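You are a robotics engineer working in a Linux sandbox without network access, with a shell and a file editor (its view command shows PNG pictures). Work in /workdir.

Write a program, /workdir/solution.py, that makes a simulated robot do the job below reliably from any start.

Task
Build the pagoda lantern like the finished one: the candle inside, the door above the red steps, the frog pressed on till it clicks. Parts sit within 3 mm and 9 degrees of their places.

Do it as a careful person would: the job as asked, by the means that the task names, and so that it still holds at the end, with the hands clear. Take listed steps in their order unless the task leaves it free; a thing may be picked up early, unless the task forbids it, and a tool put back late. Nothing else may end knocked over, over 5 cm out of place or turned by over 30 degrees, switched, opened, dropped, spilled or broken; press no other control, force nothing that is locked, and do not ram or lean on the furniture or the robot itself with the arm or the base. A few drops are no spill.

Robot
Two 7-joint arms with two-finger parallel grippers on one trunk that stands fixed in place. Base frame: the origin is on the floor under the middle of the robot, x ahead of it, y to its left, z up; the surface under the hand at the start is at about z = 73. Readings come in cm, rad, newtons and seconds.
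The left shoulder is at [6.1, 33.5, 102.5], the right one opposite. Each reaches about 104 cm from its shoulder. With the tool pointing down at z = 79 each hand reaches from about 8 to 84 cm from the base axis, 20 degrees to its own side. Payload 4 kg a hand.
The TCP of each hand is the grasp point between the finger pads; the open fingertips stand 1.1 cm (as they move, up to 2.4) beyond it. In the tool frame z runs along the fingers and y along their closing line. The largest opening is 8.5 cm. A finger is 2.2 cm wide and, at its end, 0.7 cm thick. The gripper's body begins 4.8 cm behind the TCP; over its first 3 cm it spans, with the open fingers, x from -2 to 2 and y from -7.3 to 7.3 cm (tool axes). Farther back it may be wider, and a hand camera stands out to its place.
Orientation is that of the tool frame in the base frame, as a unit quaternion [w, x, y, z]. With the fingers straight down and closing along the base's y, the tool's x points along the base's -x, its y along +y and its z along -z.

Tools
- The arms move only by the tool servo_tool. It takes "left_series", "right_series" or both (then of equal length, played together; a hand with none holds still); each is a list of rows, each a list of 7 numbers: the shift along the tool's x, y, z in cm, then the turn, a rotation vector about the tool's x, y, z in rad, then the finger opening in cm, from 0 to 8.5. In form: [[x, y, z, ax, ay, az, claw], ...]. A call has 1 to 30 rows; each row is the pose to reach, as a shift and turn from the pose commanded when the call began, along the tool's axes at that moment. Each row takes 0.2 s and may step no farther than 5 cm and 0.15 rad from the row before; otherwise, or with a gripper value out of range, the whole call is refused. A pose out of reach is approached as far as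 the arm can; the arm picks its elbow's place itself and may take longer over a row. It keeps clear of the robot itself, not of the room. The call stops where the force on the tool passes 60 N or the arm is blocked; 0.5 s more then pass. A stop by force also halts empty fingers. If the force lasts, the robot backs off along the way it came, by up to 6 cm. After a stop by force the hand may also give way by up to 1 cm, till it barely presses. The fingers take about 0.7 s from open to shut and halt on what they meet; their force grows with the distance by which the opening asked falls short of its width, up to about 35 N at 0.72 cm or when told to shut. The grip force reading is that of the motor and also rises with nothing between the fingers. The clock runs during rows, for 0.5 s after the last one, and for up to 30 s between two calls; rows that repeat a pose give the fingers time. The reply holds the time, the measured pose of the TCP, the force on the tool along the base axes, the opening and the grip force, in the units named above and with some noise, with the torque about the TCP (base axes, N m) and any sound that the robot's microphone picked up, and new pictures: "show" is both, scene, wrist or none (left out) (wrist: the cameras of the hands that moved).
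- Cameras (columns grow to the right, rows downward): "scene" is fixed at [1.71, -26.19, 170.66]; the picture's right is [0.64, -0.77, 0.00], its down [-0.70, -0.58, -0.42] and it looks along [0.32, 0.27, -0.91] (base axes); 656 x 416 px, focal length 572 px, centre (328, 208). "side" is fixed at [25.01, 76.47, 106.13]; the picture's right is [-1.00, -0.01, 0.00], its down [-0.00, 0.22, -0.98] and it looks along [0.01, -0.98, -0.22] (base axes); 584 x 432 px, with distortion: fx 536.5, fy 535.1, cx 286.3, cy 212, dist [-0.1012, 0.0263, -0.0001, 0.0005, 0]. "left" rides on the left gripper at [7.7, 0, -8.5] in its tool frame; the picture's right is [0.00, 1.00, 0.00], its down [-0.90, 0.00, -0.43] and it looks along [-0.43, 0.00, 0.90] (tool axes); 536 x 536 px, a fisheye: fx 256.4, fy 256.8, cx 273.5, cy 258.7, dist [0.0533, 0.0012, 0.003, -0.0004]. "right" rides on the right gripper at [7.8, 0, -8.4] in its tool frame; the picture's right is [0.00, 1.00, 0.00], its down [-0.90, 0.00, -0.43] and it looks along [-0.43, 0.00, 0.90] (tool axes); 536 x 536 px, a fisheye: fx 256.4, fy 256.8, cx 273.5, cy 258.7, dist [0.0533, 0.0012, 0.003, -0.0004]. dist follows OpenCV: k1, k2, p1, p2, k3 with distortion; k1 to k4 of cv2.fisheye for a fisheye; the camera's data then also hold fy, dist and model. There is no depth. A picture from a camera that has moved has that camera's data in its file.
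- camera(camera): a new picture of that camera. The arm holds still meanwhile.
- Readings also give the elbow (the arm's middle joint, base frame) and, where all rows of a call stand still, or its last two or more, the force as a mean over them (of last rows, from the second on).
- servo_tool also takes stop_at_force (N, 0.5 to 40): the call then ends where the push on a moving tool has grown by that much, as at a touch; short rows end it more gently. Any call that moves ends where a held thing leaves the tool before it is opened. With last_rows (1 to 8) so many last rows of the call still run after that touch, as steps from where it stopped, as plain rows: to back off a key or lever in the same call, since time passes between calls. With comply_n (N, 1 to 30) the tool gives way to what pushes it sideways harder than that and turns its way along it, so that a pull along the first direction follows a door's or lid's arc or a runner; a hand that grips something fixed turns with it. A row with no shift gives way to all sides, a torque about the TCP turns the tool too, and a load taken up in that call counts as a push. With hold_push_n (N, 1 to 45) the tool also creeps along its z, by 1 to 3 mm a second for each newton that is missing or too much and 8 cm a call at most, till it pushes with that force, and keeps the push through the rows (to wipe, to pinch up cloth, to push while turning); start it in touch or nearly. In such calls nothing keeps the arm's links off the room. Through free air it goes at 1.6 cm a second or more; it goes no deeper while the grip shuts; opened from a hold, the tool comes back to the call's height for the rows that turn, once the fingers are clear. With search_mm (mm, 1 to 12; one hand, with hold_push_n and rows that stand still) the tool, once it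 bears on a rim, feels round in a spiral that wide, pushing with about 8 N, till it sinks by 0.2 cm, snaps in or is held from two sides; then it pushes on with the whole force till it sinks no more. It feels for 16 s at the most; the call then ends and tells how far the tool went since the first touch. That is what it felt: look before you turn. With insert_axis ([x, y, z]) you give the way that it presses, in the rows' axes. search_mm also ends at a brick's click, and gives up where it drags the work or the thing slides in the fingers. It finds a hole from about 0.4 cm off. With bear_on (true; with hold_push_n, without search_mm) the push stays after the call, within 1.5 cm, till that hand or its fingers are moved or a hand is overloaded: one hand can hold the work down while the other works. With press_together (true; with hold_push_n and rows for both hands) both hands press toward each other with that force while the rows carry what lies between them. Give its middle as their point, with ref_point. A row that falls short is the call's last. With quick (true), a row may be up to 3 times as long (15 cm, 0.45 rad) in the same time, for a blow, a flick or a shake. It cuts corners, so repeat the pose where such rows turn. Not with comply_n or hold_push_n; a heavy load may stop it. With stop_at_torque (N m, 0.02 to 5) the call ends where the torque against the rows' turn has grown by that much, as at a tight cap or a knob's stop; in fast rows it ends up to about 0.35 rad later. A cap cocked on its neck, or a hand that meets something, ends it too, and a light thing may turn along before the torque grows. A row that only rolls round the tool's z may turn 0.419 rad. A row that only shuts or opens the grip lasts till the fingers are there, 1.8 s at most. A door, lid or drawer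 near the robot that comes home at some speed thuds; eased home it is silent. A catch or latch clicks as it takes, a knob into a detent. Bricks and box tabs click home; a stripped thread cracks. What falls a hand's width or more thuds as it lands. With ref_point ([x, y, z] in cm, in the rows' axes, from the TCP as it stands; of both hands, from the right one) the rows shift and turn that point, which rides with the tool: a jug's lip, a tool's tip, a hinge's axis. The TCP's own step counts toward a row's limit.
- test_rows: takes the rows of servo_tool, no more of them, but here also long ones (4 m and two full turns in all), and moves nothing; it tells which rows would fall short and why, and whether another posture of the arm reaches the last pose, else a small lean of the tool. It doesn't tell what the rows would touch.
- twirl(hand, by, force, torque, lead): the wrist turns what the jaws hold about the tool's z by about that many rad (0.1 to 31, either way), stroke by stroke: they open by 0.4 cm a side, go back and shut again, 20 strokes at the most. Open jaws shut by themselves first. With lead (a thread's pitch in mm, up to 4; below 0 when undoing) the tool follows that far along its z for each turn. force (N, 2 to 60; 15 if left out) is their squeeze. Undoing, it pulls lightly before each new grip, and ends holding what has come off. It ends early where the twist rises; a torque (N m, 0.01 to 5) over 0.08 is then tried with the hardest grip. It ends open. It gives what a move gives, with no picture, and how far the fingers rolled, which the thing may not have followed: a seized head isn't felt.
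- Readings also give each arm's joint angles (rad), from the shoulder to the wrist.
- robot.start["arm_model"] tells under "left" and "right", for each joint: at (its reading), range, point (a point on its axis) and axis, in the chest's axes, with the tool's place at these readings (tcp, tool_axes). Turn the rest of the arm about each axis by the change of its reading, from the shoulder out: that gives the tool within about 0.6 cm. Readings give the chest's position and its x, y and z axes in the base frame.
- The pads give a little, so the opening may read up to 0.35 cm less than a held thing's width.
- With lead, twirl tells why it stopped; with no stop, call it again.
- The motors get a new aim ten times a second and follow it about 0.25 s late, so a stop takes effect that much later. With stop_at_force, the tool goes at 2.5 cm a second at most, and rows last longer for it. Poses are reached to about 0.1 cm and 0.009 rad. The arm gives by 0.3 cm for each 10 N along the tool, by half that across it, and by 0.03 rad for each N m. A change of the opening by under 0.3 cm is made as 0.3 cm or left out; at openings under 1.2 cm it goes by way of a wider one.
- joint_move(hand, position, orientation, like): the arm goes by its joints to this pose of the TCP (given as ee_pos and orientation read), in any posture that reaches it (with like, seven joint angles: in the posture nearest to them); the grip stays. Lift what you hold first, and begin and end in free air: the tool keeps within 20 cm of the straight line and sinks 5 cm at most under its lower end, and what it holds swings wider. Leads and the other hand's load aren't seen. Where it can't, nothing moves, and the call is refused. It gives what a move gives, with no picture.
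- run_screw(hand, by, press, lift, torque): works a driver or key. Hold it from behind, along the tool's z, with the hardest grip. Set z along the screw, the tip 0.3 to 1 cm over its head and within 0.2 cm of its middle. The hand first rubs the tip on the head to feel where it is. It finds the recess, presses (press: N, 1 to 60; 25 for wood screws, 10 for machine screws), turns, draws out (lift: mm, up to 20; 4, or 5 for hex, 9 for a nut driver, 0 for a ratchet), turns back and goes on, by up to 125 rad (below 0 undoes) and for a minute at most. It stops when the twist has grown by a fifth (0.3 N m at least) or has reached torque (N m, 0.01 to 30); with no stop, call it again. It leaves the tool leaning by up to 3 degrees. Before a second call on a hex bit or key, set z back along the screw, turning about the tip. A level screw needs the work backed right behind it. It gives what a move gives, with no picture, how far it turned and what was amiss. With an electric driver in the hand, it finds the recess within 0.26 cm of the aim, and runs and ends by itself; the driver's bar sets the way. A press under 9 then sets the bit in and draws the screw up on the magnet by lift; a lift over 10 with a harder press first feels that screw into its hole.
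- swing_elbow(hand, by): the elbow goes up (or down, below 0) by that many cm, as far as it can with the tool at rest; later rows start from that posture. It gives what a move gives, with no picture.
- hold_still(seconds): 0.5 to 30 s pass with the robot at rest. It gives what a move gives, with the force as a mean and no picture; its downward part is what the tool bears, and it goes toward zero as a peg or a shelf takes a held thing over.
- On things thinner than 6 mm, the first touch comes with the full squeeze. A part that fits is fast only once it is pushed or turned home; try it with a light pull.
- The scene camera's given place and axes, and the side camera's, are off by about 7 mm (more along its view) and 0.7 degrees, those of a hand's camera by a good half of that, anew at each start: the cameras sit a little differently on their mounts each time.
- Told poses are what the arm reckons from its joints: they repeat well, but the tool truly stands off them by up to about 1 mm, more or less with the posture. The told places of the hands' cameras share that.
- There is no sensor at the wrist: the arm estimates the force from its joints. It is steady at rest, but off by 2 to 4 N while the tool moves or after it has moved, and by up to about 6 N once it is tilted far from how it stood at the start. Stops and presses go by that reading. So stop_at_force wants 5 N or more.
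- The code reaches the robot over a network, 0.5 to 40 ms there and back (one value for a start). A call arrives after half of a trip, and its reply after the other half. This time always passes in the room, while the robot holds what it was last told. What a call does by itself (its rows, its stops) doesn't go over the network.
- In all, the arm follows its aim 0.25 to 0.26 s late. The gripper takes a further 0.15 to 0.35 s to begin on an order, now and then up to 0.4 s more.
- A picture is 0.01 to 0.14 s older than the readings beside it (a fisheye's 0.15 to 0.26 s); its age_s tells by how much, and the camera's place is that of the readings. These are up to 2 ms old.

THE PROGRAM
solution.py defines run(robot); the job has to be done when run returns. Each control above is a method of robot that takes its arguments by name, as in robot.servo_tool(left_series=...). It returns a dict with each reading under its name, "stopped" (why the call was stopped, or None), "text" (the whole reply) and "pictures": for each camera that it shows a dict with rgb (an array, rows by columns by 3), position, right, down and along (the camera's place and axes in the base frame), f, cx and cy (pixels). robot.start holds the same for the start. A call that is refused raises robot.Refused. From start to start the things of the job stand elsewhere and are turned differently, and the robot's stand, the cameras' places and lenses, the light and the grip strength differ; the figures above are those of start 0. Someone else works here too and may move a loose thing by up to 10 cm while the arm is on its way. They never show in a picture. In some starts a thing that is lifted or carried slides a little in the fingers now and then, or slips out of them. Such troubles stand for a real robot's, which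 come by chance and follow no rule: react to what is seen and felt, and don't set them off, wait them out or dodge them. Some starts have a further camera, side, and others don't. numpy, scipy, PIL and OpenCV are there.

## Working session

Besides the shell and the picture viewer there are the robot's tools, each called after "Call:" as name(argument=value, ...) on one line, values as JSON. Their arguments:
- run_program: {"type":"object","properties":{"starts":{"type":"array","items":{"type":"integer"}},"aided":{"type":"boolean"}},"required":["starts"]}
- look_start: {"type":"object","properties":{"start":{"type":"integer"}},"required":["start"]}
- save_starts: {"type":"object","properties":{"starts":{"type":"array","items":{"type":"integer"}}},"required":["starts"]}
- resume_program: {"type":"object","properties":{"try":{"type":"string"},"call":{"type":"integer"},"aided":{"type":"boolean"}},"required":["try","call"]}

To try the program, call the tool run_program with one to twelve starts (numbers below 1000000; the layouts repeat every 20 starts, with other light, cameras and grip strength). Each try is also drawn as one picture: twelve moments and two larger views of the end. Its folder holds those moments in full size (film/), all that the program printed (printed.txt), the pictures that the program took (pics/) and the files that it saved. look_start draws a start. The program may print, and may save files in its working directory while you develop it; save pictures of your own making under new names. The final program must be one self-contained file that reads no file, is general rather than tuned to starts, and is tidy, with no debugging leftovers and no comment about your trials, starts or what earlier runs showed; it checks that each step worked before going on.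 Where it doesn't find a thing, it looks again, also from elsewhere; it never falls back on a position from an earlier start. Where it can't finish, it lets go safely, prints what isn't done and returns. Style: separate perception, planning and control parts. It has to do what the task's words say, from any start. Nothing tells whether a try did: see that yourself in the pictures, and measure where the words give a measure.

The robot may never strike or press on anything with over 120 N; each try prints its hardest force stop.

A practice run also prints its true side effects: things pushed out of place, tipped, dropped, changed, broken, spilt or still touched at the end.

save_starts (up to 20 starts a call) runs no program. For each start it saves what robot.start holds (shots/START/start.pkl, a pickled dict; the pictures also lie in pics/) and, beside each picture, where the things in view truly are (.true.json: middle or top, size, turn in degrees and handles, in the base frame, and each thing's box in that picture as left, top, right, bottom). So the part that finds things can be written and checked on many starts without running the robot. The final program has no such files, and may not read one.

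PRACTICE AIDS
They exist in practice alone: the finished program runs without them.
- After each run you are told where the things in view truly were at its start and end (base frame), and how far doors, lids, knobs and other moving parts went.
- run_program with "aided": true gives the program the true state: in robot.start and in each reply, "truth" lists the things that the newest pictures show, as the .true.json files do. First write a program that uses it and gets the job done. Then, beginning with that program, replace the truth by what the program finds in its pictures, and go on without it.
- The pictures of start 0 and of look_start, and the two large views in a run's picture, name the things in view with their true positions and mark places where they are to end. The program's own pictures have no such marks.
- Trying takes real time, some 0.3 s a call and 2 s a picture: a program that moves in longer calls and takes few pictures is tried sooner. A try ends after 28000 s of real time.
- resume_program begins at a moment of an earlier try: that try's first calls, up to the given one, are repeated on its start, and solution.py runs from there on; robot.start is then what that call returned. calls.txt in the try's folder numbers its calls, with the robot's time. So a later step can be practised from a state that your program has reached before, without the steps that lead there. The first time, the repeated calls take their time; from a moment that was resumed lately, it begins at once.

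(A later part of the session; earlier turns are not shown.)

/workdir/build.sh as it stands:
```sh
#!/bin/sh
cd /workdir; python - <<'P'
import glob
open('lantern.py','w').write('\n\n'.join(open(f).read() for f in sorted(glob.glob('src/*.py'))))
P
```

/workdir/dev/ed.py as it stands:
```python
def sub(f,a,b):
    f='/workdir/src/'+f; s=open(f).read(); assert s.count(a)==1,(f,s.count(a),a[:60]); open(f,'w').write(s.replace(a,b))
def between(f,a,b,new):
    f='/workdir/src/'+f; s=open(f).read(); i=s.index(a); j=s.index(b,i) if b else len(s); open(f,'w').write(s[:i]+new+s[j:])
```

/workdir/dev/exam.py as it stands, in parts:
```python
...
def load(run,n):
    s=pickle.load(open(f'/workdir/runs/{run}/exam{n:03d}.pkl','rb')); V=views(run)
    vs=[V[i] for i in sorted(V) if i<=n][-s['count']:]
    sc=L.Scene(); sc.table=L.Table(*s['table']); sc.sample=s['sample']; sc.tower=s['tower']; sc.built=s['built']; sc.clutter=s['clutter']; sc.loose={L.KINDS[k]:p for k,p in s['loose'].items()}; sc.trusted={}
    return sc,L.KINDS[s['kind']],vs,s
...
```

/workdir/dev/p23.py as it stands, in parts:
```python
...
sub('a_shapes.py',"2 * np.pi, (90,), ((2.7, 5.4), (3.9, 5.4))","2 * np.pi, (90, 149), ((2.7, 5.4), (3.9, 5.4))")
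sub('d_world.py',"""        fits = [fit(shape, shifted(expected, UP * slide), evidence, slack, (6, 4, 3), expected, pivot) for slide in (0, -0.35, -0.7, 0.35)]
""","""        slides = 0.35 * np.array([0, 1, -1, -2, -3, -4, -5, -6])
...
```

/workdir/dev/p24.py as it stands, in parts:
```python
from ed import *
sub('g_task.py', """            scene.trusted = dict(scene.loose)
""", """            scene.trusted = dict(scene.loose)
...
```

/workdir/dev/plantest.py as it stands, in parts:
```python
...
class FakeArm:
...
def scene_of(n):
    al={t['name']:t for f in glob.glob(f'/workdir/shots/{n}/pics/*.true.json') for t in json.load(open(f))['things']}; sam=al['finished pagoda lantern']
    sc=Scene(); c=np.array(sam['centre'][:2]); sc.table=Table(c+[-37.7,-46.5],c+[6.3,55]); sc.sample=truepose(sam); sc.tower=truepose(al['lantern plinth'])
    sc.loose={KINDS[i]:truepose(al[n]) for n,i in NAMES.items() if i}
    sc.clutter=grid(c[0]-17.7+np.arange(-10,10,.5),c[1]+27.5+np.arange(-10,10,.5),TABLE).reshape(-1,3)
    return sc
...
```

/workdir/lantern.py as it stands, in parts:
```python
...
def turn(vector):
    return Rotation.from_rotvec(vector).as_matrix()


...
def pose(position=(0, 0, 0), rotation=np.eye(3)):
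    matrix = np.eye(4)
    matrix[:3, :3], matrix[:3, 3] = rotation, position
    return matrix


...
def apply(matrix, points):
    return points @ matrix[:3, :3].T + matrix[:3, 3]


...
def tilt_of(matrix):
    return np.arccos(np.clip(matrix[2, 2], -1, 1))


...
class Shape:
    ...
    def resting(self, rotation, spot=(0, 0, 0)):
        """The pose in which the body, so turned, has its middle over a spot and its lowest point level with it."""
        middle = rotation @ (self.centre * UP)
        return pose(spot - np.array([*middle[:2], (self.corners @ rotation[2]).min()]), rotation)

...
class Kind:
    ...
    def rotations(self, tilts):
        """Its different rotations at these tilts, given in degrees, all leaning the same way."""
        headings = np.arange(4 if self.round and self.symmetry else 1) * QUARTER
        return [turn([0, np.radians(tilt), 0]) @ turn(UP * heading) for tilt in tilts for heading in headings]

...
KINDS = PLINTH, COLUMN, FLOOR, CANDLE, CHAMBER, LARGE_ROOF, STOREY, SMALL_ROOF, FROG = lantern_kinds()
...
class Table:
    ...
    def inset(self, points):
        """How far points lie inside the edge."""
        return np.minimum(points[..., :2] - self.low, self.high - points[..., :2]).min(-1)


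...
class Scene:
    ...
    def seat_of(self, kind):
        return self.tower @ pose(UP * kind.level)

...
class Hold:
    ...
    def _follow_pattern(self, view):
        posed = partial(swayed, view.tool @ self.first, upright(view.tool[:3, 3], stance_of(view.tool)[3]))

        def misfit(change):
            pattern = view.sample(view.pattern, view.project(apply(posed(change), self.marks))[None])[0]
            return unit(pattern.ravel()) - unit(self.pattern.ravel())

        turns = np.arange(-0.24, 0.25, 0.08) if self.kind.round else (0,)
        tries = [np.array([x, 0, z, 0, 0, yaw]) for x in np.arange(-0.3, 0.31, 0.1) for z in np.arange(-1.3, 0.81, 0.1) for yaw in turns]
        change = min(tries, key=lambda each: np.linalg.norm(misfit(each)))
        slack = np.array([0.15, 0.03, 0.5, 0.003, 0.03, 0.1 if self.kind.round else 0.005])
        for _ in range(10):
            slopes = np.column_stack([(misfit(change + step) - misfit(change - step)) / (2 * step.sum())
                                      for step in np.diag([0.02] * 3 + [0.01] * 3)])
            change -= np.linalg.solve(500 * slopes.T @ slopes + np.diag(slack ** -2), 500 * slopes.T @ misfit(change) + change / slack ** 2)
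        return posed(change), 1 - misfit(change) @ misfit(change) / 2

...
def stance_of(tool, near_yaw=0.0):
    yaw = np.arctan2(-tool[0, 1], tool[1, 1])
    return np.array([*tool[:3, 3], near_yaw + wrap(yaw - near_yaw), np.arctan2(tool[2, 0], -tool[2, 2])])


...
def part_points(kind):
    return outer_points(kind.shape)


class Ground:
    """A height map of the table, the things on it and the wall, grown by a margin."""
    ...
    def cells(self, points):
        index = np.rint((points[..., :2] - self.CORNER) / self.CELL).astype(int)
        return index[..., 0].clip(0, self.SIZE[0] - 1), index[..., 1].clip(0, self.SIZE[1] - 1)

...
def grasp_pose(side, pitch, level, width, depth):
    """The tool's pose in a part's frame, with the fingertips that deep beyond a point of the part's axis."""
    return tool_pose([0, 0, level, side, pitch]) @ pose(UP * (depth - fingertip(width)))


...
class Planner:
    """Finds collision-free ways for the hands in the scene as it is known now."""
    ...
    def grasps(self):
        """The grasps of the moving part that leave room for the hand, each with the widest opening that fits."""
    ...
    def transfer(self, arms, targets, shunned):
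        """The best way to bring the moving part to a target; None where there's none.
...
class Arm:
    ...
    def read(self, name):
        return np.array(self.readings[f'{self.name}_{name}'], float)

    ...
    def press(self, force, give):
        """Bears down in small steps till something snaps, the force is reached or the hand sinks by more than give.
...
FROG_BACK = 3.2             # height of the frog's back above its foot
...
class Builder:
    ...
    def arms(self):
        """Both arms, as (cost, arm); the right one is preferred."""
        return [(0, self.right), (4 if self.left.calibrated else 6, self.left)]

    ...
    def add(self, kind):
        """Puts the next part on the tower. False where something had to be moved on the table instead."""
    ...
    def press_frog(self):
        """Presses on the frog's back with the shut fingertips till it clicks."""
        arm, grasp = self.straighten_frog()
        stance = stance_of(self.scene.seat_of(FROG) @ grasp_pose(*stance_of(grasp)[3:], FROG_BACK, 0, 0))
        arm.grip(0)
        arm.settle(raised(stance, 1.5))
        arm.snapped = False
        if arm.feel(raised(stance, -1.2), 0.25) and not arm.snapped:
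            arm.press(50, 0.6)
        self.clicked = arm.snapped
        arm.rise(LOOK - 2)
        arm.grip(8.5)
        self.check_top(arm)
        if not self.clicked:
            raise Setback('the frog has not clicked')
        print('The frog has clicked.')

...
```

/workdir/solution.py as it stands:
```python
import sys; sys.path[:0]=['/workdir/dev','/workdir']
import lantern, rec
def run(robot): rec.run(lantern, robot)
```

```bash
cd /workdir/dev && cat > p25.py <<'P'
from ed import *
sub('d_world.py', "slack = np.array([0.15, 0.03, 0.5, 0.003, 0.03, 0.1 if", "slack = np.array([0.04, 0.03, 0.5, 0.003, 0.03, 0.1 if")
sub('g_task.py', """        stance = stance_of(self.scene.seat_of(FROG) @ grasp_pose(*stance_of(grasp)[3:], FROG_BACK, 0, 0))
""", """        side, pitch = stance_of(grasp)[3:]
        back = self.scene.seat_of(FROG) @ pose((-0.45 * abs(np.cos(side)), 0, 0))       # a push on its head would tip it
        stance = stance_of(back @ grasp_pose(side, pitch, FROG_BACK, 0, 0))
""")
sub('g_task.py', "arm.press(50, 0.6)", "arm.press(53, 0.6)")
P
python p25.py && cd .. && ./build.sh && cd dev && cat > rooftest.py <<'P'
import sys,pickle,time; sys.path[:0]=['/workdir','/workdir/dev']
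import lantern as L, numpy as np
from plantest import FakeArm, scene_of
rng=np.random.default_rng(int(sys.argv[1])); t0=time.time(); i=5; k=L.KINDS[i]; res=[]
while time.time()-t0<float(sys.argv[2]):
    n=rng.integers(20); st=pickle.load(open(f'/workdir/shots/{n}/start.pkl','rb')); sc=scene_of(n); arms=[FakeArm(h,st) for h in('right','left')]
    src=sc.loose[k][:3,3]
    for j in range(1,i): del sc.loose[L.KINDS[j]]
    sc.built=i; G=L.Ground(sc,k,0.0)
    for _ in range(200):
        spot=src+(sc.tower[:3,3]-src)*rng.uniform(0.0,.6)+[*rng.normal(0,3,2),0]; spot[2]=73
        P=k.shape.resting(L.turn(L.UP*rng.uniform(0,7))@k.rotations([144])[0],spot); pts=L.apply(P,L.part_points(k))
        if (G.heights[G.cells(pts)]<=73).all() and sc.table.inset(spot)>2: break
    sc.loose[k]=P; p=L.Planner(sc,k); A=[(0,arms[0]),(5,arms[1])]; gs=list(p.grasps())
    T=p.transfer(A,L.Planner.free_places,[])
    print(n,spot.round(),'yaw',round(np.degrees(np.arctan2(P[1,2],P[0,2]))),'grasps',[(round(np.degrees(g.stance[3])),round(np.degrees(g.stance[4])),round(np.degrees(L.stance_of(g.pose)[4]))) for g in gs][:12],'spots',len(p.free_spots),'->',T and round(np.degrees(L.tilt_of(T.target))),flush=True)
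P
OMP_NUM_THREADS=1 OPENBLAS_NUM_THREADS=1 python rooftest.py 1 60 | head -30 | cut -c1-260
```

```text
9 [52.  3. 73.] yaw -140 grasps [(-140, 60, -84), (-140, 60, -84)] spots 5 -> 44
10 [58.  6. 73.] yaw -59 grasps [] spots 4 -> None
1 [54. 10. 73.] yaw 29 grasps [] spots 5 -> None
5 [43. 20. 73.] yaw 173 grasps [(173, 60, -84), (173, 60, -84)] spots 5 -> 44
17 [44. 18. 73.] yaw 103 grasps [] spots 4 -> None
17 [48. 13. 73.] yaw -80 grasps [] spots 5 -> None
15 [52. -1. 73.] yaw -177 grasps [(-177, 60, -84), (-177, 60, -84)] spots 5 -> None
2 [43. 17. 73.] yaw -129 grasps [(-129, 60, -84), (-129, 60, -84)] spots 5 -> 44
2 [49.  9. 73.] yaw 31 grasps [] spots 5 -> None
19 [47. -2. 73.] yaw -149 grasps [(-149, 60, -84), (-149, 60, -84)] spots 5 -> 44
18 [50.  3. 73.] yaw 31 grasps [] spots 4 -> None
2 [49. 19. 73.] yaw 36 grasps [] spots 5 -> None
13 [50.  2. 73.] yaw 84 grasps [(84, 60, -84), (84, 60, -84)] spots 5 -> 44
15 [56. -4. 73.] yaw -37 grasps [] spots 5 -> None
14 [48. 14. 73.] yaw 179 grasps [] spots 5 -> None
12 [59. 11. 73.] yaw 115 grasps [] spots 5 -> None
6 [35. 14. 73.] yaw -143 grasps [] spots 5 -> None
15 [53. -3. 73.] yaw 64 grasps [] spots 5 -> None
0 [44.  5. 73.] yaw -72 grasps [] spots 5 -> None
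19 [44.  4. 73.] yaw 70 grasps [] spots 5 -> None
14 [41. 22. 73.] yaw 38 grasps [] spots 5 -> None
3 [46.  9. 73.] yaw 116 grasps [(116, 60, -84), (116, 60, -84)] spots 5 -> None
12 [52. 31. 73.] yaw 166 grasps [(166, 60, -84), (166, 60, -84)] spots 5 -> None
1 [55. 11. 73.] yaw 9 grasps [] spots 5 -> None
11 [45. 10. 73.] yaw -58 grasps [] spots 5 -> None
16 [59. -0. 73.] yaw 13 grasps [] spots 5 -> None
12 [54. 24. 73.] yaw 27 grasps [] spots 5 -> None
16 [60.  3. 73.] yaw -57 grasps [] spots 5 -> None
8 [60. 17. 73.] yaw 28 grasps [] spots 5 -> None
1 [53.  8. 73.] yaw 155 grasps [(155, 60, -84), (155, 60, -84)] spots 5 -> 44Traceback (most recent call last):
  File "/workdir/dev/rooftest.py", line 16, in <module>
    print(n,spot.round(),'yaw',round(np.degrees(np.arctan2(P[1,2],P[0,2]))),'grasps',[(round(np.degrees(g.stance[3])),round(np.degrees(g.stance[4])),round(np.degrees(L.stance_of(g.pose)[4]))) for g in gs][:12],'spots',len(p.free_spots),'->',T and round(np.degrees(L.tilt_of(T.target))),flush=True)
    ~~~~~^^^^^^^^^^^^^^^^^^^^^^^^^^^^^^^^^^^^^^^^^^^^^^^^^^^^^^^^^^^^^^^^^^^^^^^^^^^^^^^^^^^^^^^^^^^^^^^^^^^^^^^^^^^^^^^^^^^^^^^^^^^^^^^^^^^^^^^^^^^^^^^^^^^^^^^^^^^^^^^^^^^^^^^^^^^^^^^^^^^^^^^^^^^^^^^^^^^^^^^^^^^^^^^^^^^^^^^^^^^^^^^^^^^^^^^^^^^^^^^^^^^^^^^^^^^^^^^^^^^^^^^^^^^^^^^^^^^^^^^^^^^^^^^^
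BrokenPipeError: [Errno 32] Broken pipe
Exception ignored on flushing sys.stdout:
BrokenPipeError: [Errno 32] Broken pipe
```

```bash
cd /workdir && python - <<'P'
import ast,re,collections
src=open('lantern.py').read(); tree=ast.parse(src)
words=collections.Counter(re.findall(r'[A-Za-z_]\w*',re.sub(r'#.*','',src)))
names=set()
for n in ast.walk(tree):
    if isinstance(n,(ast.FunctionDef,ast.ClassDef)): names.add(n.name)
    elif isinstance(n,ast.Name) and isinstance(n.ctx,ast.Store): names.add(n.id)
    elif isinstance(n,ast.Attribute) and isinstance(n.ctx,ast.Store): names.add(n.attr)
    elif isinstance(n,ast.alias): names.add(n.asname or n.name)
print('used once:',sorted(x for x in names if words[x]<2))
for f in ast.walk(tree):
    if isinstance(f,ast.FunctionDef):
        loads={n.id for n in ast.walk(f) if isinstance(n,ast.Name) and isinstance(n.ctx,ast.Load)}
        st={n.id for n in ast.walk(f) if isinstance(n,ast.Name) and isinstance(n.ctx,ast.Store)}|{a.arg for a in f.args.args}
        if (u:=st-loads-{'_','self'}): print(f.name,u)
print('longest line',max(map(len,src.splitlines())),'lines',src.count('\n'))
P
grep -n -i "open(\|truth\|pickle\|debug\|todo\|trial\|start [0-9]\|print(" lantern.py | cut -c1-170; sed -n 255,265p lantern.py
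```

```text
used once: ['BAMBOO', 'CLOTH']
claim {'free'}
reveal {'free'}
seats {'grasp'}
free_places_as_it_lies {'grasp'}
longest line 141 lines 2122
1736:                print(f'Setback: {setback}')
1881:        print(f'The {kind.name} is in place.')
1902:            print(f'Moving the {kind.name} to an open spot.')
1913:                print(f'Pushing the {kind.name} into the open.')
2076:        print('The frog has clicked.')
2113:                print(f'Setback: {setback}')
2122:        print(f'Not done: {"; ".join(builder.to_do())}.' if builder.to_do() else 'The lantern is finished.')
                              box((-1.2, 1.2), (side * gap, side * (gap + 1.5)), (tip - 3.9,))]),
                   np.vstack([box((-1.3, 1.3), (side * (gap + 0.1), side * (gap + 3.2)), (tip - 4.1,)),
                              box((-2, 2), (side * 0.5, side * (5.3 + 0.4 * gap)), (-7.5, -9.5))])]
    return pieces


# ---------------------------------------------------------------------------------- perception: cameras

# Each material against the table's wood, in log units: redness, blueness and brightness; their
# spreads; and how redness and blueness follow the brightness.
LOOKS = np.array([
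```

```bash
cd /workdir && cp lantern.py dev/lantern_v25.py && cp lantern.py solution.py && python -c "import solution; print(solution.run)" && ls runs | sed 's/.*start//' | sort -nu | tr '\n' ' '
```

```text
<function run at 0x7f13ac077ce0>
0 1 2 4 5 6 8 9 10 11 12 24 34 40 41 42 43 44 45 46 47 48 49 50 51 52 53 54 55 56 57 58 59 60 61 62 63 64 65 66 67 68 69 70 100 101 108 109 113 116 201 202 203 204 205 206 207 208 216 223 225 227 229 231 233 235 236 237 239 240 242 245 246 250 252 254 258 300 301 302 304 306 308 310 312 314 318 323 327 
```

Call:
run_program(starts=[411,412,413,414,415,416,417,418,419,420])

```text
start 411: the program ran to its end; ended at 463 s after 293 calls; force stops 0; side effects: none; picture: runs/026_start411/film.png
truly, at the start (base frame, cm): lantern plinth middle [58.0, -3.2, 74.8], turned -26.0 degrees; lantern column middle [44.3, -11.8, 75.7], turned 99.0 degrees; lantern floor middle [40.5, -2.6, 74.5], turned 21.0 degrees; red candle middle [33.4, 9.8, 74.2], turned -50.0 degrees; lantern chamber middle [37.3, -26.1, 76.2], turned -79.0 degrees; large lantern roof middle [50.1, 14.1, 75.3], turned -119.0 degrees; upper lantern storey middle [53.7, 29.9, 75.0], turned -138.0 degrees; small lantern roof middle [61.4, -19.4, 75.1], turned -66.0 degrees; frog finial middle [38.6, 18.0, 74.6], turned -106.0 degrees; finished pagoda lantern middle [67.7, 17.0, 86.9], turned -90.0 degrees; bamboo tray middle [50.0, 44.5, 73.9], turned -90.0 degrees
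truly, at the end (base frame, cm): lantern plinth middle [58.0, -3.2, 74.9], turned -26.0 degrees; lantern column middle [58.1, -3.1, 78.3], turned 64.0 degrees; lantern floor middle [58.1, -3.1, 81.5], turned -26.0 degrees; red candle middle [58.0, -3.1, 83.5], turned -42.0 degrees; lantern chamber middle [58.1, -3.1, 85.5], turned -26.0 degrees; large lantern roof middle [58.1, -3.1, 90.0], turned -115.0 degrees; upper lantern storey middle [58.1, -3.2, 93.3], turned -115.0 degrees; small lantern roof middle [58.0, -3.2, 96.3], turned -26.0 degrees; frog finial middle [58.0, -3.2, 99.1], turned -25.0 degrees; bamboo tray middle [50.0, 44.5, 73.9], turned -90.0 degrees
The column is in place.
The floor is in place.
Setback: the fingers did not close on the candle as they should
The candle is in place.
The chamber is in place.
The large roof is in place.
The storey is in place.
The small roof is in place.
The frog is in place.
The frog has clicked.
The lantern is finished.

start 412: the program ran to its end; ended at 458 s after 292 calls; force stops 0; side effects: none; picture: runs/026_start412/film.png
truly, at the start (base frame, cm): lantern plinth middle [52.1, -0.7, 74.8], turned -98.0 degrees; lantern column middle [34.2, 14.1, 75.7], turned -89.0 degrees; lantern floor middle [36.5, -12.2, 74.5], turned 170.0 degrees; red candle middle [52.0, 10.7, 74.2], turned -92.0 degrees; lantern chamber middle [38.7, -1.4, 76.2], turned 155.0 degrees; large lantern roof middle [54.0, 29.4, 75.3], turned -95.0 degrees; upper lantern storey middle [37.5, 25.4, 75.0], turned 140.0 degrees; small lantern roof middle [46.5, -18.2, 75.1], turned -73.0 degrees; frog finial middle [48.0, 18.1, 74.6], turned -90.0 degrees; finished pagoda lantern middle [67.7, 22.0, 86.9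], turned -90.0 degrees; bamboo tray middle [50.0, 49.5, 73.9], turned -90.0 degrees
truly, at the end (base frame, cm): lantern plinth middle [52.1, -0.7, 74.9], turned -98.0 degrees; lantern column middle [52.2, -0.7, 78.3], turned -98.0 degrees; lantern floor middle [52.2, -0.8, 81.5], turned 172.0 degrees; red candle middle [52.2, -0.7, 83.5], turned -100.0 degrees; lantern chamber middle [52.2, -0.8, 85.5], turned -98.0 degrees; large lantern roof middle [52.2, -0.8, 90.0], turned -98.0 degrees; upper lantern storey middle [52.2, -0.8, 93.3], turned 172.0 degrees; small lantern roof middle [52.2, -0.8, 96.3], turned -99.0 degrees; frog finial middle [52.2, -0.8, 99.1], turned -98.0 degrees; bamboo tray middle [50.0, 49.5, 73.9], turned -90.0 degrees
The column is in place.
Setback: stopped in row 6 (right hand): the held thing left the tool; the commanded pose is now the measured one
The floor is in place.
The candle is in place.
The chamber is in place.
The large roof is in place.
The storey is in place.
The small roof is in place.
The frog is in place.
The frog has clicked.
The lantern is finished.

start 413: the program ran to its end; ended at 402 s after 251 calls; force stops 0; side effects: none; picture: runs/026_start413/film.png
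truly, at the start (base frame, cm): lantern plinth middle [65.5, -23.4, 74.8], turned 180.0 degrees; lantern column middle [48.7, -17.5, 75.7], turned 70.0 degrees; lantern floor middle [38.6, -3.0, 74.5], turned 82.0 degrees; red candle middle [39.8, -15.8, 74.2], turned -7.0 degrees; lantern chamber middle [37.0, -30.2, 76.2], turned -157.0 degrees; large lantern roof middle [50.6, 4.4, 75.3], turned -69.0 degrees; upper lantern storey middle [57.8, -9.0, 75.0], turned -85.0 degrees; small lantern roof middle [48.9, -35.4, 75.1], turned -111.0 degrees; frog finial middle [38.8, 10.7, 74.6], turned -130.0 degrees; finished pagoda lantern middle [67.7, 2.0, 86.9], turned -90.0 degrees; bamboo tray middle [50.0, 29.5, 73.9], turned -90.0 degrees
truly, at the end (base frame, cm): lantern plinth middle [65.5, -23.4, 74.9], turned 180.0 degrees; lantern column middle [65.5, -23.4, 78.3], turned 90.0 degrees; lantern floor middle [65.4, -23.4, 81.5], turned 90.0 degrees; red candle middle [65.3, -23.3, 83.5], turned -7.0 degrees; lantern chamber middle [65.4, -23.4, 85.5], turned 179.0 degrees; large lantern roof middle [65.4, -23.4, 90.0], turned -91.0 degrees; upper lantern storey middle [65.5, -23.4, 93.3], turned -91.0 degrees; small lantern roof middle [65.5, -23.4, 96.3], turned -90.0 degrees; frog finial middle [65.5, -23.4, 99.1], turned 179.0 degrees
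The column is in place.
The floor is in place.
The candle is in place.
The chamber is in place.
The large roof is in place.
The storey is in place.
The small roof is in place.
The frog is in place.
The frog has clicked.
The lantern is finished.

start 414: the program ran to its end; ended at 404 s after 253 calls; force stops 0; side effects: none; picture: runs/026_start414/film.png
truly, at the start (base frame, cm): lantern plinth middle [56.8, -1.0, 74.8], turned 132.0 degrees; lantern column middle [32.1, -0.4, 75.7], turned 137.0 degrees; lantern floor middle [30.3, 24.7, 74.5], turned -68.0 degrees; red candle middle [29.4, -13.9, 74.2], turned 118.0 degrees; lantern chamber middle [37.2, -14.7, 76.2], turned 76.0 degrees; large lantern roof middle [45.5, 20.2, 75.3], turned -69.0 degrees; upper lantern storey middle [43.6, -3.8, 75.0], turned 170.0 degrees; small lantern roof middle [58.3, -22.3, 75.1], turned -116.0 degrees; frog finial middle [40.7, 7.2, 74.6], turned 168.0 degrees; finished pagoda lantern middle [62.7, 17.0, 86.9], turned -90.0 degrees; bamboo tray middle [45.0, 44.5, 73.9], turned -90.0 degrees
truly, at the end (base frame, cm): lantern plinth middle [56.9, -0.9, 74.9], turned 132.0 degrees; lantern column middle [56.9, -1.0, 78.3], turned 132.0 degrees; lantern floor middle [56.9, -1.0, 81.5], turned -48.0 degrees; red candle middle [56.8, -1.0, 83.5], turned 130.0 degrees; lantern chamber middle [56.9, -1.0, 85.5], turned 131.0 degrees; large lantern roof middle [56.9, -0.9, 90.0], turned -48.0 degrees; upper lantern storey middle [56.9, -0.9, 93.3], turned 132.0 degrees; small lantern roof middle [56.9, -1.0, 96.3], turned -138.0 degrees; frog finial middle [56.9, -1.0, 99.1], turned 130.0 degrees; bamboo tray middle [45.0, 44.5, 73.9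], turned -90.0 degrees
The column is in place.
The floor is in place.
The candle is in place.
The chamber is in place.
The large roof is in place.
The storey is in place.
The small roof is in place.
The frog is in place.
The frog has clicked.
The lantern is finished.

start 415: the program ran to its end; ended at 436 s after 267 calls; force stops 0; side effects: none; picture: runs/026_start415/film.png
truly, at the start (base frame, cm): lantern plinth middle [59.0, -16.4, 74.8], turned 110.0 degrees; lantern column middle [45.9, -32.8, 75.7], turned -180.0 degrees; lantern floor middle [39.9, 8.3, 74.5], turned 136.0 degrees; red candle middle [53.1, -28.4, 74.2], turned 31.0 degrees; lantern chamber middle [36.0, -38.9, 76.2], turned -82.0 degrees; large lantern roof middle [52.2, 2.2, 75.3], turned -71.0 degrees; upper lantern storey middle [46.2, -16.2, 75.0], turned 128.0 degrees; small lantern roof middle [60.3, -37.4, 75.1], turned -91.0 degrees; frog finial middle [35.9, -14.0, 74.6], turned -127.0 degrees; finished pagoda lantern middle [67.7, 2.0, 86.9], turned -90.0 degrees; bamboo tray middle [50.0, 29.5, 73.9], turned -90.0 degrees
truly, at the end (base frame, cm): lantern plinth middle [59.0, -16.4, 74.9], turned 110.0 degrees; lantern column middle [59.0, -16.4, 78.3], turned -160.0 degrees; lantern floor middle [58.9, -16.4, 81.5], turned 110.0 degrees; red candle middle [58.9, -16.3, 83.5], turned 21.0 degrees; lantern chamber middle [58.9, -16.4, 85.5], turned 110.0 degrees; large lantern roof middle [58.9, -16.4, 90.0], turned -70.0 degrees; upper lantern storey middle [58.9, -16.4, 93.3], turned 110.0 degrees; small lantern roof middle [58.9, -16.4, 96.3], turned -70.0 degrees; frog finial middle [58.9, -16.4, 99.1], turned 109.0 degrees
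The column is in place.
The floor is in place.
The candle is in place.
The chamber is in place.
The large roof is in place.
The storey is in place.
The small roof is in place.
The frog is in place.
The frog has clicked.
The lantern is finished.

start 416: the program ran to its end; ended at 473 s after 280 calls; force stops 0; side effects: none; picture: runs/026_start416/film.png
truly, at the start (base frame, cm): lantern plinth middle [69.7, -9.0, 74.8], turned 5.0 degrees; lantern column middle [67.6, -23.2, 75.7], turned 25.0 degrees; lantern floor middle [39.1, 14.1, 74.5], turned -116.0 degrees; red candle middle [54.7, -7.4, 74.2], turned 147.0 degrees; lantern chamber middle [53.1, -15.9, 76.2], turned -137.0 degrees; large lantern roof middle [58.1, 5.9, 75.3], turned -62.0 degrees; upper lantern storey middle [43.9, 3.4, 75.0], turned -94.0 degrees; small lantern roof middle [55.5, -29.6, 75.1], turned -76.0 degrees; frog finial middle [38.3, -10.2, 74.6], turned -144.0 degrees; finished pagoda lantern middle [72.7, 7.0, 86.9], turned -90.0 degrees; bamboo tray middle [55.0, 34.5, 73.9], turned -90.0 degrees
truly, at the end (base frame, cm): lantern plinth middle [69.7, -9.0, 74.9], turned 5.0 degrees; lantern column middle [69.7, -9.0, 78.3], turned 5.0 degrees; lantern floor middle [69.7, -9.0, 81.5], turned -85.0 degrees; red candle middle [69.7, -8.9, 83.5], turned 151.0 degrees; lantern chamber middle [69.8, -9.0, 85.5], turned 4.0 degrees; large lantern roof middle [69.8, -9.0, 90.0], turned -86.0 degrees; upper lantern storey middle [69.8, -8.9, 93.3], turned -86.0 degrees; small lantern roof middle [69.9, -8.9, 96.3], turned -86.0 degrees; frog finial middle [69.9, -8.9, 99.1], turned 0.0 degrees
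The column is in place.
The floor is in place.
The candle is in place.
The chamber is in place.
The large roof is in place.
The storey is in place.
The small roof is in place.
The frog is in place.
The frog has clicked.
The lantern is finished.

start 417: the program ran to its end; ended at 378 s after 244 calls; force stops 0; side effects: none; picture: runs/026_start417/film.png
truly, at the start (base frame, cm): lantern plinth middle [52.4, -4.9, 74.8], turned -129.0 degrees; lantern column middle [30.7, -28.1, 75.7], turned 145.0 degrees; lantern floor middle [32.2, 14.0, 74.5], turned -143.0 degrees; red candle middle [32.2, -19.5, 74.2], turned 1.0 degrees; lantern chamber middle [38.2, -8.4, 76.2], turned 28.0 degrees; large lantern roof middle [47.5, 14.8, 75.3], turned -72.0 degrees; upper lantern storey middle [37.7, 3.1, 75.0], turned 20.0 degrees; small lantern roof middle [47.2, -25.6, 75.1], turned -104.0 degrees; frog finial middle [59.7, -17.7, 74.6], turned -42.0 degrees; finished pagoda lantern middle [62.7, 12.0, 86.9], turned -90.0 degrees; bamboo tray middle [45.0, 39.5, 73.9], turned -90.0 degrees
truly, at the end (base frame, cm): lantern plinth middle [52.4, -4.8, 74.9], turned -129.0 degrees; lantern column middle [52.4, -4.8, 78.3], turned 141.0 degrees; lantern floor middle [52.4, -4.8, 81.5], turned -129.0 degrees; red candle middle [52.4, -4.8, 83.5], turned -8.0 degrees; lantern chamber middle [52.4, -4.8, 85.5], turned -129.0 degrees; large lantern roof middle [52.5, -4.8, 90.0], turned -39.0 degrees; upper lantern storey middle [52.5, -4.9, 93.3], turned 51.0 degrees; small lantern roof middle [52.5, -4.8, 96.3], turned -129.0 degrees; frog finial middle [52.5, -4.8, 99.1], turned -132.0 degrees; bamboo tray middle [45.0, 39.5, 73.9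], turned -90.0 degrees
The column is in place.
The floor is in place.
The candle is in place.
The chamber is in place.
The large roof is in place.
The storey is in place.
The small roof is in place.
The frog is in place.
The frog has clicked.
The lantern is finished.

start 418: the program ran to its end; ended at 418 s after 260 calls; force stops 0; side effects: none; picture: runs/026_start418/film.png
truly, at the start (base frame, cm): lantern plinth middle [58.9, -18.0, 74.8], turned -14.0 degrees; lantern column middle [64.1, -4.2, 75.7], turned -114.0 degrees; lantern floor middle [36.5, 16.5, 74.5], turned -34.0 degrees; red candle middle [46.9, -5.9, 74.2], turned -28.0 degrees; lantern chamber middle [48.1, -31.8, 76.2], turned 113.0 degrees; large lantern roof middle [53.1, 6.1, 75.3], turned -70.0 degrees; upper lantern storey middle [48.2, -14.6, 75.0], turned 108.0 degrees; small lantern roof middle [63.1, -31.3, 75.1], turned -81.0 degrees; frog finial middle [41.1, -23.2, 74.6], turned 114.0 degrees; finished pagoda lantern middle [67.7, 7.0, 86.9], turned -90.0 degrees; bamboo tray middle [50.0, 34.5, 73.9], turned -90.0 degrees
truly, at the end (base frame, cm): lantern plinth middle [58.9, -18.0, 74.9], turned -14.0 degrees; lantern column middle [59.0, -18.0, 78.3], turned -105.0 degrees; lantern floor middle [59.0, -18.0, 81.5], turned -14.0 degrees; red candle middle [59.0, -17.9, 83.5], turned -42.0 degrees; lantern chamber middle [59.0, -18.0, 85.5], turned -14.0 degrees; large lantern roof middle [59.0, -17.9, 90.0], turned -103.0 degrees; upper lantern storey middle [59.0, -18.0, 93.3], turned 76.0 degrees; small lantern roof middle [59.0, -18.0, 96.3], turned -104.0 degrees; frog finial middle [59.0, -18.0, 99.1], turned -16.0 degrees; bamboo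 tray middle [50.0, 34.5, 73.9], turned -90.0 degrees
The column is in place.
The floor is in place.
The candle is in place.
The chamber is in place.
The large roof is in place.
The storey is in place.
The small roof is in place.
The frog is in place.
The frog has clicked.
The lantern is finished.

start 419: the program ran to its end; ended at 414 s after 254 calls; force stops 0; side effects: none; picture: runs/026_start419/film.png
truly, at the start (base frame, cm): lantern plinth middle [55.6, -14.6, 74.8], turned -11.0 degrees; lantern column middle [38.3, -22.9, 75.7], turned -71.0 degrees; lantern floor middle [25.5, 0.5, 74.5], turned -16.0 degrees; red candle middle [26.1, -18.3, 74.2], turned 166.0 degrees; lantern chamber middle [36.0, -1.7, 76.2], turned -34.0 degrees; large lantern roof middle [41.7, 9.7, 75.3], turned -100.0 degrees; upper lantern storey middle [29.4, 14.0, 75.0], turned 103.0 degrees; small lantern roof middle [40.6, -33.2, 75.1], turned -98.0 degrees; frog finial middle [24.8, 22.1, 74.6], turned -28.0 degrees; finished pagoda lantern middle [57.7, 7.0, 86.9], turned -90.0 degrees; bamboo tray middle [40.0, 34.5, 73.9], turned -90.0 degrees
truly, at the end (base frame, cm): lantern plinth middle [55.7, -14.6, 74.9], turned -11.0 degrees; lantern column middle [55.7, -14.5, 78.3], turned -102.0 degrees; lantern floor middle [55.7, -14.5, 81.5], turned -11.0 degrees; red candle middle [55.7, -14.5, 83.5], turned 155.0 degrees; lantern chamber middle [55.7, -14.5, 85.5], turned -11.0 degrees; large lantern roof middle [55.7, -14.5, 90.0], turned -101.0 degrees; upper lantern storey middle [55.7, -14.5, 93.3], turned 79.0 degrees; small lantern roof middle [55.7, -14.5, 96.3], turned -101.0 degrees; frog finial middle [55.7, -14.5, 99.1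], turned -10.0 degrees; bamboo tray middle [40.0, 34.5, 73.9], turned -90.0 degrees
The column is in place.
The floor is in place.
The candle is in place.
The chamber is in place.
The large roof is in place.
The storey is in place.
The small roof is in place.
The frog is in place.
The frog has clicked.
The lantern is finished.

start 420: the program ran to its end; ended at 416 s after 253 calls; force stops 0; side effects: none; picture: runs/026_start420/film.png
truly, at the start (base frame, cm): lantern plinth middle [48.3, -18.0, 74.8], turned 159.0 degrees; lantern column middle [35.0, -14.2, 75.7], turned -100.0 degrees; lantern floor middle [29.8, 2.1, 74.5], turned -177.0 degrees; red candle middle [34.8, -5.6, 74.2], turned -150.0 degrees; lantern chamber middle [53.5, -32.6, 76.2], turned 142.0 degrees; large lantern roof middle [43.2, 7.8, 75.3], turned -89.0 degrees; upper lantern storey middle [26.5, 15.4, 75.0], turned 145.0 degrees; small lantern roof middle [33.6, -31.9, 75.1], turned -95.0 degrees; frog finial middle [21.6, 5.2, 74.6], turned -178.0 degrees; finished pagoda lantern middle [57.7, 2.0, 86.9], turned -90.0 degrees; bamboo tray middle [40.0, 29.5, 73.9], turned -90.0 degrees
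truly, at the end (base frame, cm): lantern plinth middle [48.3, -18.0, 74.9], turned 159.0 degrees; lantern column middle [48.3, -18.0, 78.3], turned -111.0 degrees; lantern floor middle [48.3, -18.0, 81.5], turned 159.0 degrees; red candle middle [48.3, -18.0, 83.5], turned -141.0 degrees; lantern chamber middle [48.3, -18.0, 85.5], turned 159.0 degrees; large lantern roof middle [48.3, -18.0, 90.0], turned -111.0 degrees; upper lantern storey middle [48.3, -17.9, 93.3], turned 159.0 degrees; small lantern roof middle [48.3, -18.0, 96.3], turned -111.0 degrees; frog finial middle [48.3, -18.0, 99.1], turned 159.0 degrees; bamboo tray middle [40.0, 29.5, 73.9], turned -90.0 degrees
The column is in place.
The floor is in place.
The candle is in place.
The chamber is in place.
The large roof is in place.
The storey is in place.
The small roof is in place.
The frog is in place.
The frog has clicked.
The lantern is finished.
```

```bash
cd /workdir && ls runs/026_start411 runs/026_start411/pics | head -70 | tr '\n' ' '; sed -n 88,112p runs/026_start411/calls.txt | cut -c1-260
```

```text
runs/026_start411: calls.txt film film.png pics printed.txt solution.py  runs/026_start411/pics: 000_left.json 000_left.png 000_right.json 000_right.png 000_scene.json 000_scene.png 000_side.json 000_side.png 007_right.json 007_right.png 009_right.json 009_right.png 012_right.json 012_right.png 015_right.json 015_right.png 017_right.json 017_right.png 019_right.json 019_right.png 023_right.json 023_right.png 026_right.json 026_right.png 030_right.json 030_right.png 034_left.json 034_left.png 037_left.json 037_left.png 039_left.json 039_left.png 043_left.json 043_left.png 046_left.json 046_left.png 050_left.json 050_left.png 057_right.json 057_right.png 059_right.json 059_right.png 061_right.json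 061_right.png 066_right.json 066_right.png 069_right.json 069_right.png 072_right.json 072_right.png 079_right.json 079_right.png 082_right.json 082_right.png 086_right.json 086_right.png 090_right.json 090_right.png 092_right.json 092_right.png 097_right.json 88 144.8 s joint_move
89 146.1 s servo_tool
90 149.0 s servo_tool
91 149.0 s camera
92 150.3 s servo_tool
93 150.3 s camera
94 153.2 s servo_tool
95 154.1 s servo_tool
96 155.4 s servo_tool
97 156.6 s servo_tool
98 159.0 s servo_tool
99 163.6 s servo_tool
100 163.6 s camera
101 166.3 s servo_tool
102 166.3 s camera
103 169.1 s servo_tool
104 169.1 s camera
105 173.8 s servo_tool
106 173.8 s camera
107 177.0 s servo_tool
108 177.7 s servo_tool
109 177.7 s camera
110 180.7 s servo_tool
111 183.6 s servo_tool
112 184.5 s servo_tool
```

View /workdir/runs/026_start411/film.png

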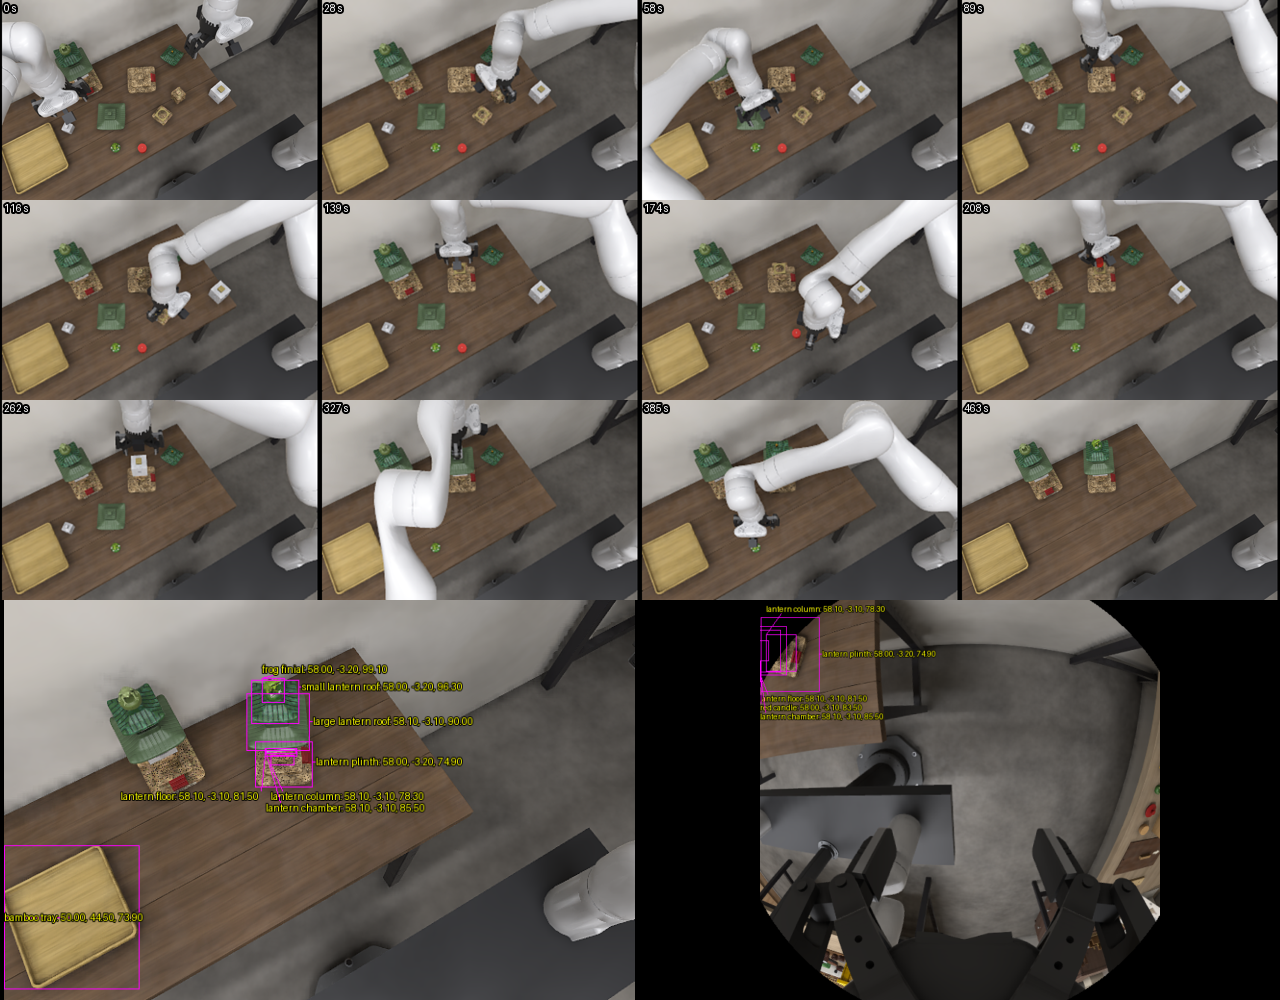

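```bash
cd /workdir && ls runs/026_start411/pics/*.png | sed 's/.*\///' | sed -n 26,36p | tr '\n' ' '; grep -n camera runs/026_start411/calls.txt | sed -n 22,33p | tr '\n' ' '; python - <<'P'
import cv2,glob,json,numpy as np
fs=sorted(glob.glob('runs/026_start411/pics/*_right.png')); fs=[f for f in fs if 97<=int(f.split('/')[-1][:3])<=118][:6]
ims=[]
for f in fs:
    im=cv2.imread(f); j=json.load(open(f[:-3]+'json')); cv2.putText(im,f[-13:-10]+' '+str(np.round(j['position'])),(10,25),0,.7,(0,255,255),2); ims.append(cv2.resize(im,(400,400)))
while len(ims)<6: ims.append(np.zeros_like(ims[0]))
cv2.imwrite('pics/m.png',np.vstack([np.hstack(ims[:3]),np.hstack(ims[3:])]))
P
```

```text
079_right.png 082_right.png 086_right.png 090_right.png 092_right.png 097_right.png 104_right.png 110_right.png 112_right.png 121_right.png 123_right.png 65:65 113.0 s camera 67:67 116.4 s camera 71:71 119.6 s camera 74:74 124.3 s camera 76:76 127.9 s camera 80:80 131.6 s camera 86:86 138.5 s camera 91:91 149.0 s camera 93:93 150.3 s camera 100:100 163.6 s camera 102:102 166.3 s camera 104:104 169.1 s camera 
```

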